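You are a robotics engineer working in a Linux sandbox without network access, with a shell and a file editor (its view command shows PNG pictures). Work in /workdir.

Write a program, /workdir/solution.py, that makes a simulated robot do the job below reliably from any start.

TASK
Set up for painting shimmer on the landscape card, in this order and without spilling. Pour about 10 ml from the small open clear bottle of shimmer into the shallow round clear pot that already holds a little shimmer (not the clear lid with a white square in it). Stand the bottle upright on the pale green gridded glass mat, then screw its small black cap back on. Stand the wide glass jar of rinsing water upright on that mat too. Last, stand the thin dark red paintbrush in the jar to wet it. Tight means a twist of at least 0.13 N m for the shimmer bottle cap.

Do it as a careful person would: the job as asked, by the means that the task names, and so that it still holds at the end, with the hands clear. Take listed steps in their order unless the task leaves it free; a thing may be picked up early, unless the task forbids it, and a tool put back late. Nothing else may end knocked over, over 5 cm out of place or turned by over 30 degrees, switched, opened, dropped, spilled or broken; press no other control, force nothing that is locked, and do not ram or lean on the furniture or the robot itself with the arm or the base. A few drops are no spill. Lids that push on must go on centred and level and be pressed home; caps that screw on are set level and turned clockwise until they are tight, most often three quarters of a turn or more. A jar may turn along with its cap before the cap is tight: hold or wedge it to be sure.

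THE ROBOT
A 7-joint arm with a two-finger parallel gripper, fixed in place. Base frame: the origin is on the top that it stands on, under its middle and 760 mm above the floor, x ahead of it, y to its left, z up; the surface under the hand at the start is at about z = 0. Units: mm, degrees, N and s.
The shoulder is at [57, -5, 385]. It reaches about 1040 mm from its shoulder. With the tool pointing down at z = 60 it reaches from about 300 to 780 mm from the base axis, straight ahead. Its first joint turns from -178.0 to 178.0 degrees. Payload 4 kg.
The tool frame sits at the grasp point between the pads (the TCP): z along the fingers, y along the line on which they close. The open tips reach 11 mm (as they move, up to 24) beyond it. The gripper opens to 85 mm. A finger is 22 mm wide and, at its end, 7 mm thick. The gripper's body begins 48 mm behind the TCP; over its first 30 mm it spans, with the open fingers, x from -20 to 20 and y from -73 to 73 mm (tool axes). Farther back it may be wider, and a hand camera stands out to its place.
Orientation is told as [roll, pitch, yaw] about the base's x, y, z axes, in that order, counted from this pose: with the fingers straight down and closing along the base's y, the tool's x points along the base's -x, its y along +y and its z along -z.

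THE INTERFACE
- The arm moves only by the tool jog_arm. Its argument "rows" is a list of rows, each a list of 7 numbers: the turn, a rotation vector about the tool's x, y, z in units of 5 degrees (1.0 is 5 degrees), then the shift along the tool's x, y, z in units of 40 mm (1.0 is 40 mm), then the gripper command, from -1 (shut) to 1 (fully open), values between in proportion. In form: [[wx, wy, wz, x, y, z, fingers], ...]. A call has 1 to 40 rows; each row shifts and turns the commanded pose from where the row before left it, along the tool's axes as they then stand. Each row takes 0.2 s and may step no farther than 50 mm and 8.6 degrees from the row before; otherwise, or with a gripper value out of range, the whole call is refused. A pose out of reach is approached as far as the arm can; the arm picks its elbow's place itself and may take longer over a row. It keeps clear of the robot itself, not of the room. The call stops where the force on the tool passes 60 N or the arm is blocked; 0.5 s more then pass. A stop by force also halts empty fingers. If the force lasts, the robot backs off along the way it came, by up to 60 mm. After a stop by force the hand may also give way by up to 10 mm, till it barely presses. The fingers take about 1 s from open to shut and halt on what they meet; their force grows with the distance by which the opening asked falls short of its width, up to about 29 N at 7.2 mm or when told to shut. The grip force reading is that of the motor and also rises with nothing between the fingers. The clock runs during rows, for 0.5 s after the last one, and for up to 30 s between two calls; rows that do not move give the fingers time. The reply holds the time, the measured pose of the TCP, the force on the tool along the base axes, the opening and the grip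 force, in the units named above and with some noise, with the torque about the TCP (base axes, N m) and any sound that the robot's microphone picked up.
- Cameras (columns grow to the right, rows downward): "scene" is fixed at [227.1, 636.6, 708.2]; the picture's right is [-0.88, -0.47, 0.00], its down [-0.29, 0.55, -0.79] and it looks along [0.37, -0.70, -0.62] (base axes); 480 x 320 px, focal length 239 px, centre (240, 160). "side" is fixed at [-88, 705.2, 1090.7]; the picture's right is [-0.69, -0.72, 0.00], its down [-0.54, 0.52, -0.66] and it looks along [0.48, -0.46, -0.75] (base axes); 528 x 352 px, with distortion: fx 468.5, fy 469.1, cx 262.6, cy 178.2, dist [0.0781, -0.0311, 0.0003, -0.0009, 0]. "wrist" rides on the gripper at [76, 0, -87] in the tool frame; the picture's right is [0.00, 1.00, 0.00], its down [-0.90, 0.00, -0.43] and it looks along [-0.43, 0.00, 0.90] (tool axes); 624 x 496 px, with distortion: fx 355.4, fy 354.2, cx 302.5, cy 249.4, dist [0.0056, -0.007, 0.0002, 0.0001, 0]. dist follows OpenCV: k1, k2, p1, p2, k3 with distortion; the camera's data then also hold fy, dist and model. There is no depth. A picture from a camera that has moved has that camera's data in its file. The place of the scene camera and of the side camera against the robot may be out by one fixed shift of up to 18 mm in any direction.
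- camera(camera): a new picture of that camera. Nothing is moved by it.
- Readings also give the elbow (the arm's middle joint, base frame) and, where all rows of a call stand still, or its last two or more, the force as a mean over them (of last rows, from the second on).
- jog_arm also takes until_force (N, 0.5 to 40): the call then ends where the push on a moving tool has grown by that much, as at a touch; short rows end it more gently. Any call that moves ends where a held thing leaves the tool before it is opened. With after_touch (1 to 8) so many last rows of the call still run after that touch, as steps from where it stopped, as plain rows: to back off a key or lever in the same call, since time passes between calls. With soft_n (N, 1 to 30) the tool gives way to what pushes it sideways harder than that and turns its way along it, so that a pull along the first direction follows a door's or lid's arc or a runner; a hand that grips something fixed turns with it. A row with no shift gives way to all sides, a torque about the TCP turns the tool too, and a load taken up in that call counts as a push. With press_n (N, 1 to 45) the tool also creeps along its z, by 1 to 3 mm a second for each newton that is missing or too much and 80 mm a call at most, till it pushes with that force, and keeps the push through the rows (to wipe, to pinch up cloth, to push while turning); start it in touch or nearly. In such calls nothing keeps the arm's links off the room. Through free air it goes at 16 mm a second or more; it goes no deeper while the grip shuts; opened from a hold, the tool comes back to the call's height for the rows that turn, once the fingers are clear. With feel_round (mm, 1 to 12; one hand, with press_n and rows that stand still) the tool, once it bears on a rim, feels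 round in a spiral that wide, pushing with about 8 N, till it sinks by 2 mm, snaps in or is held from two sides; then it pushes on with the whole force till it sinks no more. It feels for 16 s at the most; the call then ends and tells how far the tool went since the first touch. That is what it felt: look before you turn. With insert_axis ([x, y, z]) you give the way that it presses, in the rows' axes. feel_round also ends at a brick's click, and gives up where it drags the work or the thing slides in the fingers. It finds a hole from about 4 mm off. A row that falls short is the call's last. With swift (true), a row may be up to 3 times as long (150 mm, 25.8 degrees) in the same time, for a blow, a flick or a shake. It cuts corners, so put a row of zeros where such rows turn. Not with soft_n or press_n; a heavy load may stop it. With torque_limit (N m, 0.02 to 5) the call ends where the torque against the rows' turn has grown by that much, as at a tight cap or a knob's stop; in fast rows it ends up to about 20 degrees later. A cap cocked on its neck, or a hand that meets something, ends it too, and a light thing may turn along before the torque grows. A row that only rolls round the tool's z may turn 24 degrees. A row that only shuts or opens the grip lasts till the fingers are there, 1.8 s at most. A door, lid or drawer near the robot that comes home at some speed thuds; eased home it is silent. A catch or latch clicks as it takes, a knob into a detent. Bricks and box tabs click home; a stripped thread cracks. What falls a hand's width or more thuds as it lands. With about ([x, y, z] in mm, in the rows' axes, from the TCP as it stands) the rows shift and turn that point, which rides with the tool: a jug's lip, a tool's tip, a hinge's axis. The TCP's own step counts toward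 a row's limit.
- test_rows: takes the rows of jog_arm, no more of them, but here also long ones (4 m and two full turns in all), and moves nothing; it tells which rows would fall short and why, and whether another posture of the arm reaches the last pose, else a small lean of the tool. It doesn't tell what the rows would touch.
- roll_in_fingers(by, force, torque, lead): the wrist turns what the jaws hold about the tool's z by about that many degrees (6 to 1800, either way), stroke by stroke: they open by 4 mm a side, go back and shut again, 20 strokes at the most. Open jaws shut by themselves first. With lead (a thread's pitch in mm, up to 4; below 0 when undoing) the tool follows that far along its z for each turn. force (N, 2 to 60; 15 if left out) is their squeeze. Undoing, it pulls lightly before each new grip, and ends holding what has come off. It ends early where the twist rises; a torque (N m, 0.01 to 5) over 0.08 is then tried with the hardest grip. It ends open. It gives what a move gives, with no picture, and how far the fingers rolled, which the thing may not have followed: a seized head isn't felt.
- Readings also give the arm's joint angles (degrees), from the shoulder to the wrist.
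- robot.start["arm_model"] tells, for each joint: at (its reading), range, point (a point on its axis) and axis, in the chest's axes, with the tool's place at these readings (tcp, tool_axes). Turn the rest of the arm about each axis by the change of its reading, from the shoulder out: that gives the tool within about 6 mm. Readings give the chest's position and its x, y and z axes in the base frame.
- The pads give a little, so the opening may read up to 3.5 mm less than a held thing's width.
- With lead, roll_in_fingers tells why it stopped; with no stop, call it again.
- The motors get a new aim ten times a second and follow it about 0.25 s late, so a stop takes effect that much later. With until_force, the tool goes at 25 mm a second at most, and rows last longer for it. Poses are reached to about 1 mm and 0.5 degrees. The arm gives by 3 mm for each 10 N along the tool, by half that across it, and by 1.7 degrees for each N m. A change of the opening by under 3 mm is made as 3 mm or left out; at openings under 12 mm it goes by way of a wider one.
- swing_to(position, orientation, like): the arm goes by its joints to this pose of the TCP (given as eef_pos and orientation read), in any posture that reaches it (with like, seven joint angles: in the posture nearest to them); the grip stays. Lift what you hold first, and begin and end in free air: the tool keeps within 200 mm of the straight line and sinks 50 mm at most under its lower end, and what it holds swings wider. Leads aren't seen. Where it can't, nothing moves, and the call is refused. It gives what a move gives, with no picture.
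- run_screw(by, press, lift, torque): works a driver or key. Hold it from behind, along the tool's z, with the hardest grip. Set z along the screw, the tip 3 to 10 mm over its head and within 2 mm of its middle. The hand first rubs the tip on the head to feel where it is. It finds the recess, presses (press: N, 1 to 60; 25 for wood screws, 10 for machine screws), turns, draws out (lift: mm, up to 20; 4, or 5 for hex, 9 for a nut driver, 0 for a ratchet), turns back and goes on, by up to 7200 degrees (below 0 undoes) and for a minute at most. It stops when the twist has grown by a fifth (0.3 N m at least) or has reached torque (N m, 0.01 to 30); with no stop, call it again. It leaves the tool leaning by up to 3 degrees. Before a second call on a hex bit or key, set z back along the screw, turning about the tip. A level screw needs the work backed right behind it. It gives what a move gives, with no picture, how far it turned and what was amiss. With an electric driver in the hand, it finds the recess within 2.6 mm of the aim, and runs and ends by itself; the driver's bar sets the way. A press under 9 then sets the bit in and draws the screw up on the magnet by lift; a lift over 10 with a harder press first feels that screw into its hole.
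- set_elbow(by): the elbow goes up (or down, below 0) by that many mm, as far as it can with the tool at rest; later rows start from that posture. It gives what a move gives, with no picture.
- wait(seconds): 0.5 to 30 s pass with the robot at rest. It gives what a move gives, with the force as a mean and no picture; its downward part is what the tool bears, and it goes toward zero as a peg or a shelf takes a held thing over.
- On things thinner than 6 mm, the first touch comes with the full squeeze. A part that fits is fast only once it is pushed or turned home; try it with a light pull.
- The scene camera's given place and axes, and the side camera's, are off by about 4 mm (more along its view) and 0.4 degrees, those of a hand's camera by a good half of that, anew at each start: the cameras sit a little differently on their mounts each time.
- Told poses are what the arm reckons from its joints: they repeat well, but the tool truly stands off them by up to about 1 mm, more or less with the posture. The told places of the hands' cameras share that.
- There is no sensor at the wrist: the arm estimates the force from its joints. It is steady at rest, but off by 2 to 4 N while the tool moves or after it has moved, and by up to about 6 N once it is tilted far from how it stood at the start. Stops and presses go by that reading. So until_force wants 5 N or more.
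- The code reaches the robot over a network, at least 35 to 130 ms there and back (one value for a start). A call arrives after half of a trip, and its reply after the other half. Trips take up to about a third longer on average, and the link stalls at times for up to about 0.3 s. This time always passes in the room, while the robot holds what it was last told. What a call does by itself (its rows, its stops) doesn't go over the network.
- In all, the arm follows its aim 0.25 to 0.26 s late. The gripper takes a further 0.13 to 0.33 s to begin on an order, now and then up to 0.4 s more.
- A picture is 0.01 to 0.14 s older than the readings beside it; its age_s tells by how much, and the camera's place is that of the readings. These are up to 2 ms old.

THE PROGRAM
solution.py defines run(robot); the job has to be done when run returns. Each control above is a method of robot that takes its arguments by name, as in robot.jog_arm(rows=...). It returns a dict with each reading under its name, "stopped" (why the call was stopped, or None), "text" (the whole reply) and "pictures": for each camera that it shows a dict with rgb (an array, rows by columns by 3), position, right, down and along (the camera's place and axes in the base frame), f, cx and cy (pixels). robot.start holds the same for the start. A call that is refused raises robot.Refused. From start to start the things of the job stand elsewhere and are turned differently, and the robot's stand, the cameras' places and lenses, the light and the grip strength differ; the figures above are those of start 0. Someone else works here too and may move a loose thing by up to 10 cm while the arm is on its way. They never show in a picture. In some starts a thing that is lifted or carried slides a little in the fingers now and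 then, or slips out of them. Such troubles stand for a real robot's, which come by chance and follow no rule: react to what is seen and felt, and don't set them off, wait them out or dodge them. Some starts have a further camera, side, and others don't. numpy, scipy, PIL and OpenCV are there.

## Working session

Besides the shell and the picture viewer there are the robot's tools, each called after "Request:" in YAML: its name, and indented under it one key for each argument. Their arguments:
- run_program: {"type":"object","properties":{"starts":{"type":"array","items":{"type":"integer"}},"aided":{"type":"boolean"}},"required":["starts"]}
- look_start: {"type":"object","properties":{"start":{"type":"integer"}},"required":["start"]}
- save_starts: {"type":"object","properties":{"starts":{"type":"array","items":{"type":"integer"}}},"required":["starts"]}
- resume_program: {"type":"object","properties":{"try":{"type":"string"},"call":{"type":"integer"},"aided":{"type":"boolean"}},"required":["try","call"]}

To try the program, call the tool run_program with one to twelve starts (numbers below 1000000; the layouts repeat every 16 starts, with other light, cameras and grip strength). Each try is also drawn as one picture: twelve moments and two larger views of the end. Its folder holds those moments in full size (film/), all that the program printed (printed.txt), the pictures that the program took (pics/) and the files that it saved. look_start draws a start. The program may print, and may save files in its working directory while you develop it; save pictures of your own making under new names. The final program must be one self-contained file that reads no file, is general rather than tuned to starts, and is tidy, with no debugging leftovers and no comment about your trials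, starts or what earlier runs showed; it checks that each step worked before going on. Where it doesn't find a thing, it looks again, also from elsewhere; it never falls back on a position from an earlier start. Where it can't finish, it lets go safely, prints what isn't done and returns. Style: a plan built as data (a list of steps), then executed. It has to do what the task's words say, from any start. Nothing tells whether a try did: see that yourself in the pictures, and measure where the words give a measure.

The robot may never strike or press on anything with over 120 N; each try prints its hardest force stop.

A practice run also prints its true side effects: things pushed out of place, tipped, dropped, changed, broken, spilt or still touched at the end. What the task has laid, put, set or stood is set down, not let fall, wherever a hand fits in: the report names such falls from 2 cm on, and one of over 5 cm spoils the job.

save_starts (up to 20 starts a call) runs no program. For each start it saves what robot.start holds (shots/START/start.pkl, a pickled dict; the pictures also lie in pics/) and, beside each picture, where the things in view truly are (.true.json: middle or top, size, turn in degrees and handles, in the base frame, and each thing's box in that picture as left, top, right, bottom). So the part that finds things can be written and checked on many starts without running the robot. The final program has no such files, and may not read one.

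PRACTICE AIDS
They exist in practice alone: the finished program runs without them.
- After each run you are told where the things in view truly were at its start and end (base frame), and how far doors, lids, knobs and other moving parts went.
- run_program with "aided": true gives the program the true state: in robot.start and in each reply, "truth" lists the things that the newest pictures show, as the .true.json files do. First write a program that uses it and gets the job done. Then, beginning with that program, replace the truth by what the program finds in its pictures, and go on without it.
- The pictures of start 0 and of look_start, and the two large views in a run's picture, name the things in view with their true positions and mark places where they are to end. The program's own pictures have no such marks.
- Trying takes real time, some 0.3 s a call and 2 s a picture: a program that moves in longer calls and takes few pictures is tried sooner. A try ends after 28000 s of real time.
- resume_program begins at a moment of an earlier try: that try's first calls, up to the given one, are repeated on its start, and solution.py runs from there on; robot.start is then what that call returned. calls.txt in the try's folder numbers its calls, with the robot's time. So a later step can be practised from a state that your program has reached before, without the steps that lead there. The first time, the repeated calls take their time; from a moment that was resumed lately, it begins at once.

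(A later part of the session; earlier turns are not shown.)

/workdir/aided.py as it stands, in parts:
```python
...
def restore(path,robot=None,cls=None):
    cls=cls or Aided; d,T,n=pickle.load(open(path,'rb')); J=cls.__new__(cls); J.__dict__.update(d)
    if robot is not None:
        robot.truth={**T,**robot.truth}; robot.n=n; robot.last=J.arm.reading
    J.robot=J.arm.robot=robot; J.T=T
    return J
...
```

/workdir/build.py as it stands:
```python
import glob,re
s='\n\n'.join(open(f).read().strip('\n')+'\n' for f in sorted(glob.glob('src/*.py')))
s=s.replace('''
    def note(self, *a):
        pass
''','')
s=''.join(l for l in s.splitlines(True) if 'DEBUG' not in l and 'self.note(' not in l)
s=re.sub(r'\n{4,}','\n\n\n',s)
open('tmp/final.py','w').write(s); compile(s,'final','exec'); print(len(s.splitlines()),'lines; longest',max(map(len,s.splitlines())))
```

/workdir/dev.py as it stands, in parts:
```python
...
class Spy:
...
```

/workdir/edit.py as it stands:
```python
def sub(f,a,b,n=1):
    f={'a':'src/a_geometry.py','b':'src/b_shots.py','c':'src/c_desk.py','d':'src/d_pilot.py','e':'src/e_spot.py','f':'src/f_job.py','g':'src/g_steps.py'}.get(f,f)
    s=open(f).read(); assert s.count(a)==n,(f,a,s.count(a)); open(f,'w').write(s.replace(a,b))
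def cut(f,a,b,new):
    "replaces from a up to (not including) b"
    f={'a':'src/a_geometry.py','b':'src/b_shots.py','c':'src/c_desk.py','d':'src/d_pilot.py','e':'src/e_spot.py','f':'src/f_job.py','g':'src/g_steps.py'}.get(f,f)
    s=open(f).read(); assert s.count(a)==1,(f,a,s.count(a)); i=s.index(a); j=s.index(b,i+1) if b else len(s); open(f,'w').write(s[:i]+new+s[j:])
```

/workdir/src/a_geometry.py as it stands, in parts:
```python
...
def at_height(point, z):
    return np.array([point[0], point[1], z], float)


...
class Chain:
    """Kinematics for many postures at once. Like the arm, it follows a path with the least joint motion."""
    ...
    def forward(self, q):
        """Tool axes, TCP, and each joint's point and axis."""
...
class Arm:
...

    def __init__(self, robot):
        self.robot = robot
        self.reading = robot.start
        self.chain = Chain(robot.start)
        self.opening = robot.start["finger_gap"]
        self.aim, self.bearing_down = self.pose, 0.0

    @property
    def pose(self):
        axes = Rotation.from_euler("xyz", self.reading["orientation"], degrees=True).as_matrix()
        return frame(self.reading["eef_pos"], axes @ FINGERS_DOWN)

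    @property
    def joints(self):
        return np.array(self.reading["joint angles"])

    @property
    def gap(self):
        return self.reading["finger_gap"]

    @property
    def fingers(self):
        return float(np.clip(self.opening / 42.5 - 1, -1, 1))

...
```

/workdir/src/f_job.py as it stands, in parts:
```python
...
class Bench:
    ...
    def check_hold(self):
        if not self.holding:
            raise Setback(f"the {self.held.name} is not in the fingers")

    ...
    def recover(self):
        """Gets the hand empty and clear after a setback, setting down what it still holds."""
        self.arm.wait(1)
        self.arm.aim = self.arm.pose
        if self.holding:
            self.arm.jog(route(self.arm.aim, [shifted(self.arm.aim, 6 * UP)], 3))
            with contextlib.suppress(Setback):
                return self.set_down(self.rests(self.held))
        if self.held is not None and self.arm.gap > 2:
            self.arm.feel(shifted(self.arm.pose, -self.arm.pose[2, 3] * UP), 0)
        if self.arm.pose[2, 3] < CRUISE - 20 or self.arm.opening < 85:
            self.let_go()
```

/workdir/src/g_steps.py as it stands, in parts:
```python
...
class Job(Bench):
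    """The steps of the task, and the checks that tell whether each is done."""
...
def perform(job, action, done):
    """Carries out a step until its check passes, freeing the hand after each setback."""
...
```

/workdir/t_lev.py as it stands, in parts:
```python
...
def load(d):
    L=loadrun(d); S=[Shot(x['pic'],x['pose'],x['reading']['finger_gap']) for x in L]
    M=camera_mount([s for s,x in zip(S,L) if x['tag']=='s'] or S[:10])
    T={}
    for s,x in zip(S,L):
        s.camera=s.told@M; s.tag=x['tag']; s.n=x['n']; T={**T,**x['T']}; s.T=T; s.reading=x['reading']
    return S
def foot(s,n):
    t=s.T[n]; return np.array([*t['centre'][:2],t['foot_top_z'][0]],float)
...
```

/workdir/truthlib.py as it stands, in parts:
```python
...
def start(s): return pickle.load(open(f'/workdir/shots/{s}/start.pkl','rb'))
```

```bash
cd /workdir && grep -h -A3 "held thing left" runs/0[123]*/log.txt runs/04*/log.txt | grep -v "^Setback" | sed -e 's/F \[[^]]*\] M \[[^]]*\]//' -e 's/q \[[^]]*\]//' | cut -c1-170 | head -50
```

```text
#115 jog_arm  3 t 261.1 [461.3, 361.3, 111.7] [0.0, -0.1, -84.1]  gap 3.6 0.3  stopped in row 3: the held thing left the tool; the commanded pose is now the measured one
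#116 jog_arm  3 t 262.4 [461.2, 361.6, 196.5] [0.0, -0.1, -84.0]  gap 4.0 0.0 
#117 jog_arm  1 t 264.4 [461.3, 361.7, 196.6] [0.0, -0.1, -84.1]  gap 85.2 0.1  mean force: [-0.67, 0.53, 0.61]
#118 jog_arm  13 t 267.7 [413.7, 365.8, 174.5] [0.0, -25.2, -0.3]  gap 85.2 0.1 
--
#113 jog_arm  2 t 235.1 [227.5, 384.6, 115.8] [-0.2, -0.1, -67.2]  gap 4.0 0.1  stopped in row 2: the held thing left the tool; the commanded pose is now the measured one
#114 jog_arm  3 t 236.2 [227.7, 384.9, 201.5] [-0.1, -0.1, -67.2]  gap 4.0 0.1 
#115 jog_arm  1 t 238.2 [227.8, 385.0, 200.2] [-0.2, -0.1, -67.2]  gap 85.2 0.0  mean force: [-1.29, -0.84, -0.44]
#116 jog_arm  12 t 241.6 [179.9, 384.2, 174.1] [0.1, -25.1, 2.3]  gap 85.2 0.0 
--
#111 jog_arm  3 t 221.0 [356.3, 515.4, 113.2] [0.0, 0.2, -47.8]  gap 4.0 0.0  stopped in row 3: the held thing left the tool; the commanded pose is now the measured one
#112 jog_arm  3 t 222.2 [356.6, 515.0, 198.8] [0.1, 0.3, -47.8]  gap 4.0 0.0 
#113 jog_arm  1 t 223.9 [356.4, 515.2, 198.1] [0.1, 0.2, -47.8]  gap 84.8 0.0  mean force: [-1.98, -0.33, -1.61]
#114 jog_arm  10 t 226.5 [308.2, 512.2, 173.8] [0.0, -25.3, 5.3]  gap 84.8 0.0 
--
#119 jog_arm {'press_n': 1} 6 t 250.2 [387.9, 254.1, 106.7] [-0.2, -0.1, -86.7]  gap 4.0 0.0  mean force: [-0.07, -1.12, 1.74] stopped in row 6: the held thing left the t
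#120 jog_arm  3 t 251.4 [388.4, 254.1, 117.3] [-0.1, -0.1, -86.7]  gap 4.0 0.1 
#121 jog_arm  3 t 252.6 [389.5, 255.1, 202.5] [0.0, 0.0, -86.6]  gap 4.0 0.1 
#122 jog_arm  1 t 254.6 [389.2, 254.8, 202.6] [-0.1, -0.1, -86.7]  gap 85.1 0.1  mean force: [-0.56, -1.19, 0.67]
--
#116 jog_arm  2 t 230.8 [439.6, 420.2, 115.5] [-0.3, 0.3, -68.0]  gap 0.0 0.1  stopped in row 2: the held thing left the tool; the commanded pose is now the measured one
#117 jog_arm  3 t 231.9 [439.5, 419.9, 201.0] [-0.3, 0.3, -67.9]  gap 4.0 0.0 
#118 jog_arm  1 t 233.9 [439.6, 420.1, 200.7] [-0.3, 0.3, -67.9]  gap 85.3 0.1  mean force: [0.57, 1.04, -0.19]
#119 jog_arm  10 t 236.4 [393.4, 429.4, 174.6] [-0.1, -25.4, -8.8]  gap 85.3 0.0 
--
#123 jog_arm  2 t 274.3 [457.9, 256.9, 115.7] [-0.1, -0.1, -89.5]  gap 4.0 0.1  stopped in row 2: the held thing left the tool; the commanded pose is now the measured one
#124 jog_arm  3 t 275.4 [458.1, 257.2, 201.0] [0.0, 0.0, -89.4]  gap 4.0 0.0 
#125 jog_arm  1 t 277.4 [458.2, 257.4, 200.8] [-0.1, 0.0, -89.4]  gap 85.2 0.1  mean force: [-0.08, -1.11, 0.08]
#126 jog_arm  24 t 282.8 [463.5, 210.0, 174.0] [0.0, -25.2, 96.8]  gap 85.2 0.0 
--
#125 jog_arm  2 t 268.0 [424.4, 431.4, 115.4] [0.5, 0.0, -14.5]  gap 4.1 0.0  stopped in row 2: the held thing left the tool; the commanded pose is now the measured one
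#126 jog_arm  3 t 269.4 [424.2, 429.8, 200.6] [0.5, -0.1, -14.5]  gap 4.1 0.0 
#127 jog_arm  1 t 271.4 [424.0, 430.0, 200.3] [0.5, -0.1, -14.4]  gap 85.2 0.0  mean force: [1.63, 1.07, -0.74]
#128 jog_arm  7 t 273.5 [375.7, 419.0, 174.6] [-0.2, -25.3, 14.6]  gap 85.2 0.0 
--
#125 jog_arm  3 t 257.2 [432.7, 276.2, 113.5] [-0.1, -0.1, -92.3]  gap 3.9 0.3  stopped in row 3: the held thing left the tool; the commanded pose is now the measured one
#126 jog_arm  3 t 258.6 [432.7, 275.9, 198.9] [-0.2, -0.1, -92.3]  gap 3.9 0.0 
#127 jog_arm  1 t 260.6 [432.7, 276.0, 198.6] [-0.2, -0.1, -92.3]  gap 85.0 0.1  mean force: [2.45, -0.07, 0.76]
#128 jog_arm  23 t 265.8 [442.4, 229.4, 173.7] [-0.2, -25.4, 101.1]  gap 85.0 0.1 
--
#146 jog_arm  29 t 303.9 [354.3, 700.0, 142.6] [-0.3, 48.5, -47.2]  gap 10.9 1.2  stopped in row 9: the held thing left the tool; the commanded pose is now the measured o
survey #22 35s; pour #52 137s; stand_bottle #62 16s; screw_cap #131 113s; FAILED stand the jar on the mat #146 Setback('the arm did not get through (stopped in row 9: the
--
#113 jog_arm  2 t 227.2 [272.1, 401.4, 113.9] [-0.2, 0.0, -68.5]  gap 0.0 0.0  stopped in row 2: the held thing left the tool; the commanded pose is now the measured one
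#114 jog_arm  3 t 228.4 [272.4, 401.5, 199.1] [-0.1, 0.1, -68.5]  gap 4.2 0.0 
#115 jog_arm  1 t 230.3 [272.4, 401.7, 199.0] [-0.1, 0.0, -68.4]  gap 85.1 0.0  mean force: [-1.64, 1.12, -0.35]
#116 jog_arm  12 t 233.3 [223.6, 400.7, 174.4] [-0.1, -25.2, 1.3]  gap 85.1 0.1 
--
#115 jog_arm  2 t 229.3 [432.4, 177.4, 111.9] [0.0, 0.2, -102.4]  gap 0.0 8.4  stopped in row 2: the held thing left the tool; the commanded pose is now the measured one
#116 jog_arm  3 t 230.5 [432.4, 177.3, 197.3] [0.0, 0.2, -102.4]  gap 3.9 0.0 
```

```bash
cd /workdir && python - <<'EOF'
from edit import *
sub('f','''    @property
    def holding(self):
        return self.held is not None and -3.5 < self.arm.gap - 2 * self.held.radius < 2 and self.arm.reading["grip_force"] > 4
''','''    @property
    def laden(self):
        """Whether the fingers grip something, be it only by its rim."""
        return self.held is not None and self.arm.gap > 1.5 and self.arm.reading["grip_force"] > 4

    @property
    def holding(self):
        return self.laden and -3.5 < self.arm.gap - 2 * self.held.radius < 2
''')
sub('f','''        if self.held is not None and self.arm.gap > 2:
''','''        if self.laden:
''')
sub('f','''is not in the fingers")''','''is not firmly in the fingers")''')
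EOF
cat > solution.py <<'EOF'
import sys
sys.path.insert(0,'/workdir')
from aided import *
def run(robot):
    r=Spy(robot); sys.stdout=open('log.txt','w',buffering=1)
    J=restore('/workdir/runs/041_start11010/state_wet_brush.pkl',r)
    J.arm.reading=robot.start; J.arm.aim=J.arm.pose; J.arm.chain.blocks=[]; J.arm.opening=85
    J.jar.foot=at_height((269,301),J.jar.foot[2]); J.handle.foot=J.jar.foot
    print(robot.start['eef_pos'],robot.start['joint angles'])
    perform(J,Job.wet_brush,Job.brush_in_jar); print('done')
EOF
```

```text
(no output)
```

Request:
resume_program:
  try: "runs/035_start11010"
  call: 204
  aided: true

```text
start 11010: the program ran to its end; ended at 462 s after 13 calls; force stops 0; side effects: none; picture: runs/042_start11010/film.png
truly, at the start (base frame, mm): shimmer bottle middle [594.0, 583.0, 37.0], turned 79.0 degrees; clear shimmer pot middle [299.0, 437.0, 15.0], turned 49.0 degrees; glass craft mat middle [383.0, 290.0, 3.0], turned 0.0 degrees; rinsing jar middle [307.0, 658.0, 37.0], turned 72.0 degrees; fine red paintbrush middle [318.0, 165.0, 7.0], turned 170.0 degrees; sealed leaf stamp pack middle [160.0, 708.0, 390.0], turned 0.0 degrees; peach pastel lid middle [117.0, 442.0, 12.0], turned 103.0 degrees; peach pastel pan middle [117.0, 442.0, 7.0], turned 103.0 degrees; blue paintbrush middle [130.0, 523.0, 9.0], turned 0.0 degrees; ochre pastel lid middle [123.0, 351.0, 12.0], turned 86.0 degrees; black ink pad lid middle [-50.0, 535.0, 14.0], turned 3.0 degrees; yellow paintbrush middle [130.0, 560.0, 8.0], turned 0.0 degrees; white brush tray middle [130.0, 545.0, 7.0], turned 0.0 degrees; ochre pastel pan middle [123.0, 351.0, 7.0], turned 86.0 degrees; black ink pad middle [-50.0, 535.0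, 8.0], turned 3.0 degrees; blank card middle [-75.0, 390.0, 0.0], turned 88.0 degrees
truly, at the end (base frame, mm): shimmer bottle middle [373.0, 395.0, 42.0], turned -61.0 degrees; clear shimmer pot middle [299.0, 437.0, 15.0], turned 49.0 degrees; glass craft mat middle [383.0, 290.0, 3.0], turned 0.0 degrees; rinsing jar middle [269.0, 301.0, 42.0], turned 106.0 degrees; fine red paintbrush middle [290.0, 288.0, 78.0], turned 145.0 degrees; shimmer bottle cap middle [373.0, 395.0, 75.0], turned 14.0 degrees; landscape card middle [438.0, 298.0, 7.0], turned -46.0 degrees; ochre pastel lid middle [123.0, 351.0, 12.0], turned 86.0 degrees; ochre pastel pan middle [123.0, 351.0, 7.0], turned 86.0 degrees; empty cellophane sleeve middle [51.0, 242.0, 1.0], its own corners [[26.0, 169.0, 0.0], [108.0, 189.0, 1.0], [76.0, 315.0, 2.0], [-6.0, 295.0, 2.0]], 100% lying open; peach pastel lid middle [117.0, 442.0, 12.0], turned 103.0 degrees; peach pastel pan middle [117.0, 442.0, 7.0], turned 103.0 degrees; white mixing cup middle [415.0, 525.0, 20.0], turned 0.0 degrees; blue paintbrush middle [130.0, 523.0, 9.0], turned 0.0 degrees; cloud stencil pack middle [624.0, 272.0, 4.0], turned 9.0 degrees; white brush tray middle [130.0, 545.0, 7.0], turned 0.0 degrees
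```

```bash
cd /workdir && cut -c1-300 runs/042_start11010/log.txt
```

```text
[228.1, 331.1, 165.1] [81.1, 64.2, -25.5, 95.5, -123.7, -94.3, 4.8]
#232 jog_arm  22 t 440.1 [179.4, 314.9, 243.9] [-13.5, -20.2, 11.9] F [-2.3, -1.8, -1.2] M [0.12, -0.38, 0.31] gap 84.6 0.0 q [83, 24, -9, 118, -148, -54, -104] stops so far: 1 stopped in row 20: the arm was blocked (arm near the robot's body); the commanded pose is now the measured one
Setback: the arm did not get through (stopped in row 20: the arm was blocked (arm near the robot's body); the commanded pose is now the measured one).
#233 wait {'seconds': 1} 0 t 441.8 [179.5, 314.8, 243.5] [-13.6, -20.1, 11.9] F [-2.4, -1.9, -1.2] M [0.13, -0.39, 0.33] gap 84.6 0.0 q [83, 24, -9, 118, -148, -54, -104] mean force: [-2.35, -1.88, -1.24] stops so far: 1
#234 jog_arm  9 t 445.0 [453.0, 211.6, 277.9] [-13.7, -20.3, 12.0] F [-1.4, 0.0, -1.0] M [-0.19, -0.28, 0.11] gap 84.6 0.1 q [43, 21, -1, 112, -145, -42, -60] stops so far: 1
#235 swing_to  0 t 448.3 [468.8, 244.9, 280.2] [-0.3, -25.3, -6.4] F [-2.1, -1.7, -1.5] M [0.22, -0.51, 0.1] gap 84.6 0.1 q [20, 25, -32, 111, -128, -44, -92] stops so far: 1
#237 jog_arm  9 t 450.9 [172.5, 312.8, 253.9] [-0.1, -25.2, -7.0] F [-0.7, -1.0, 0.2] M [0.25, -0.01, 0.25] gap 84.6 0.0 q [62, 25, -40, 122, -132, -59, -141] stops so far: 1
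#238 camera wrist wet_brush:close_views
#239 jog_arm  9 t 453.5 [469.2, 242.8, 279.0] [-0.2, -25.1, -7.0] F [-2.7, -1.8, -1.5] M [0.0, -0.47, 0.3] gap 84.6 0.1 q [19, 25, -32, 111, -128, -44, -92] stops so far: 1
#240 swing_to  0 t 460.2 [330.2, 392.3, 280.0] [-0.2, -25.3, 93.2] F [-0.9, 0.7, -0.6] M [-0.19, 0.02, 0.06] gap 84.6 0.1 q [24, 24, -26, 112, -16, 30, -120] stops so far: 1
#242 jog_arm  6 t 462.1 [273.8, 204.2, 254.1] [0.1, -25.4, 93.0] F [-1.0, 1.1, 1.9] M [-0.13, 0.04, -0.03] gap 84.6 0.1 q [-19, 13, -42, 138, -34, 28, -79] stops so far: 1
#243 camera wrist wet_brush:close_views
  SPOT jar 30 ok [0.76, 0.3] [0.2 2.2]
done
```

```bash
cd /workdir && cat > tmp/t_blk.py <<'EOF'
import sys; sys.path.insert(0,'/workdir')
from dev import *
import re
st=pickle.load(open(glob.glob('/workdir/shots/*/start.pkl')[0],'rb')); ch=Chain(st)
Q=[];B=[]
for f in glob.glob('/workdir/runs/*/log.txt'):
    for l in open(f):
        m=re.search(r' q \[([^]]*)\]',l)
        if m:
            q=[float(x) for x in m.group(1).split(',')]
            (B if 'blocked' in l else Q).append(q)
Q=np.unique(np.array(Q),axis=0);B=np.array(B)
def pts(q):
    _,t,p,_=ch.forward(q); return p
np.set_printoptions(suppress=True,linewidth=200)
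for b,p in zip(B,pts(B)): print(b,p[3].round(),p[5].round())
s=Q[(Q[:,0]>75)&(Q[:,1]<30)]
print(len(Q),len(s))
for b,p in list(zip(s,pts(s)))[::max(1,len(s)//30)]: print(b,p[3].round(),p[5].round())
EOF
python tmp/t_blk.py
```

```text
[  83.   24.   -9.  118. -148.  -54. -104.] [ 86. 168. 770.] [ 60. 363. 524.]
[  84.   14.   20.  131.  120.  -13. -154.] [ 77. 103. 793.] [169. 262. 538.]
[110.  61.  60. 107. 114. -56. -78.] [-59. 351. 584.] [184. 435. 403.]
[ 91.  10.  13. 105. -16.  73. -56.] [ 64.  75. 799.] [121. 354. 667.]
[110.  62.  62. 108. 112. -57. -71.] [-60. 355. 577.] [191. 427. 403.]
[110.  61.  59. 106. 115. -56. -62.] [-59. 351. 584.] [181. 441. 401.]
8364 84
[ 76.  22.  16. 113.  -8.  47.   8.] [104. 153. 774.] [227. 343. 556.]
[ 76.  23.  29. 113. 130. -42.  90.] [106. 161. 771.] [283. 310. 558.]
[  76.   24.   39.  114.  -54.   38. -103.] [109. 168. 768.] [317. 277. 558.]
[ 76.  27.  33. 123. -34.  35. -98.] [113. 187. 758.] [277. 272. 504.]
[ 77.  23.  34. 113. 154. -34.  24.] [104. 162. 771.] [296. 298. 562.]
[  77.   24.   38.  113.  -27.   47. -104.] [106. 169. 768.] [311. 288. 561.]
[ 78.  22.  20. 113. 135. -39.  86.] [ 99. 155. 774.] [233. 339. 557.]
[ 79.  22.  20. 113. 135. -39.  86.] [ 96. 156. 774.] [227. 342. 557.]
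[ 79.  24.  36. 114. 152. -34.  26.] [100. 170. 768.] [292. 299. 555.]
[ 79.  25.  44. 114. 137. -46.  83.] [102. 177. 764.] [319. 274. 559.]
[ 79.  27.  50. 114. -26.  52. -10.] [105. 190. 757.] [338. 258. 558.]
[ 80.  11.   6. 104. -16.  73. -57.] [ 79.  79. 798.] [154. 354. 665.]
[ 80.  25.  45. 114. -49.  63. -51.] [ 99. 178. 764.] [317. 276. 561.]
[ 80.  28.  53. 114. 120. -52.  99.] [103. 198. 754.] [342. 254. 557.]
[ 81.  24.  36. 113. 130. -33.  66.] [ 94. 171. 768.] [283. 311. 559.]
[ 81.  28.  48. 112. 148. -57. 140.] [ 99. 198. 754.] [328. 284. 556.]
[ 82.  22.  29. 113. 130. -42.  90.] [ 88. 158. 774.] [248. 329. 564.]
[ 82.  23.  35. 113. 154. -34.  25.] [ 90. 165. 771.] [273. 315. 564.]
[ 83.  11.  11. 104. -16.  72. -56.] [ 75.  80. 798.] [161. 352. 666.]
[ 83.  19.  27.  94. 158. -78. 132.] [ 83. 138. 782.] [250. 379. 669.]
[  83.   24.   -9.  118. -148.  -54. -104.] [ 86. 168. 770.] [ 60. 363. 524.]
[ 83.  27.  50. 114. 121. -51.  98.] [ 91. 193. 757.] [319. 276. 557.]
[  84.   24.   39.  113.  -40.   27. -143.] [ 85. 173. 768.] [278. 313. 562.]
[ 84.  26.  47. 114. 122. -49.  97.] [ 87. 187. 761.] [305. 289. 558.]
[ 85.  22.  27. 113. 131. -42.  90.] [ 80. 159. 774.] [222. 343. 562.]
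[ 85.  22.  28. 113. 131. -42.  90.] [ 80. 159. 774.] [227. 341. 563.]
[ 85.  28.  53. 114. 120. -52. 100.] [ 85. 201. 754.] [318. 277. 557.]
[ 86.  26.  47. 113. 123. -49.  97.] [ 81. 188. 761.] [296. 300. 562.]
[ 86.  28.  17.  80. -24.  71. -98.] [ 80. 198. 755.] [184. 480. 664.]
[ 87.  26.  47. 114. 122. -49.  97.] [ 77. 188. 761.] [289. 301. 558.]
[ 87.  26.  49. 114. -51.  65. -49.] [ 77. 188. 761.] [296. 295. 561.]
[ 88.  23.  32. 113.  55. -16. -60.] [ 72. 167. 771.] [226. 343. 560.]
[ 88.  27.  50. 114. -27.  51.  -7.] [ 74. 195. 757.] [294. 298. 558.]
[ 88.  27.  50. 114. -26.  52.  -7.] [ 74. 195. 757.] [294. 298. 558.]
[ 89.  27.  51. 114. 105. -78. -50.] [ 71. 195. 757.] [292. 299. 559.]
[ 91.  10.  13. 105. -16.  73. -56.] [ 64.  75. 799.] [121. 354. 667.]
[ 92.  29. -10. 136.  67.  33.  31.] [ 58. 203. 753.] [ 11. 279. 452.]
[  93.   27.    3.  125.  -14.   25. -104.] [ 55. 191. 760.] [ 54. 339. 482.]
[  93.   28.    3.  125.  -14.   26. -104.] [ 55. 198. 756.] [ 54. 341. 476.]
[ 94.  28.  53. 114. 154. -47. -21.] [ 54. 202. 754.] [272. 314. 557.]
[ 96.  26.  47. 114. 122. -49.  97.] [ 48. 188. 761.] [239. 333. 558.]
[ 97.  29.  49. 110. 149. -61. -18.] [ 42. 208. 750.] [244. 355. 560.]
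```

```bash
cd /workdir && python build.py && cp tmp/final.py solution.py && cp tmp/final.py old/final_043.py && cp -r src old/src_043 && wc -l solution.py && awk '{ if (length($0)>m) m=length($0) } END {print m}' solution.py && python -m pyflakes solution.py
```

```text
1719 lines; longest 126
1719 solution.py
126
python3.13: No module named pyflakes
```

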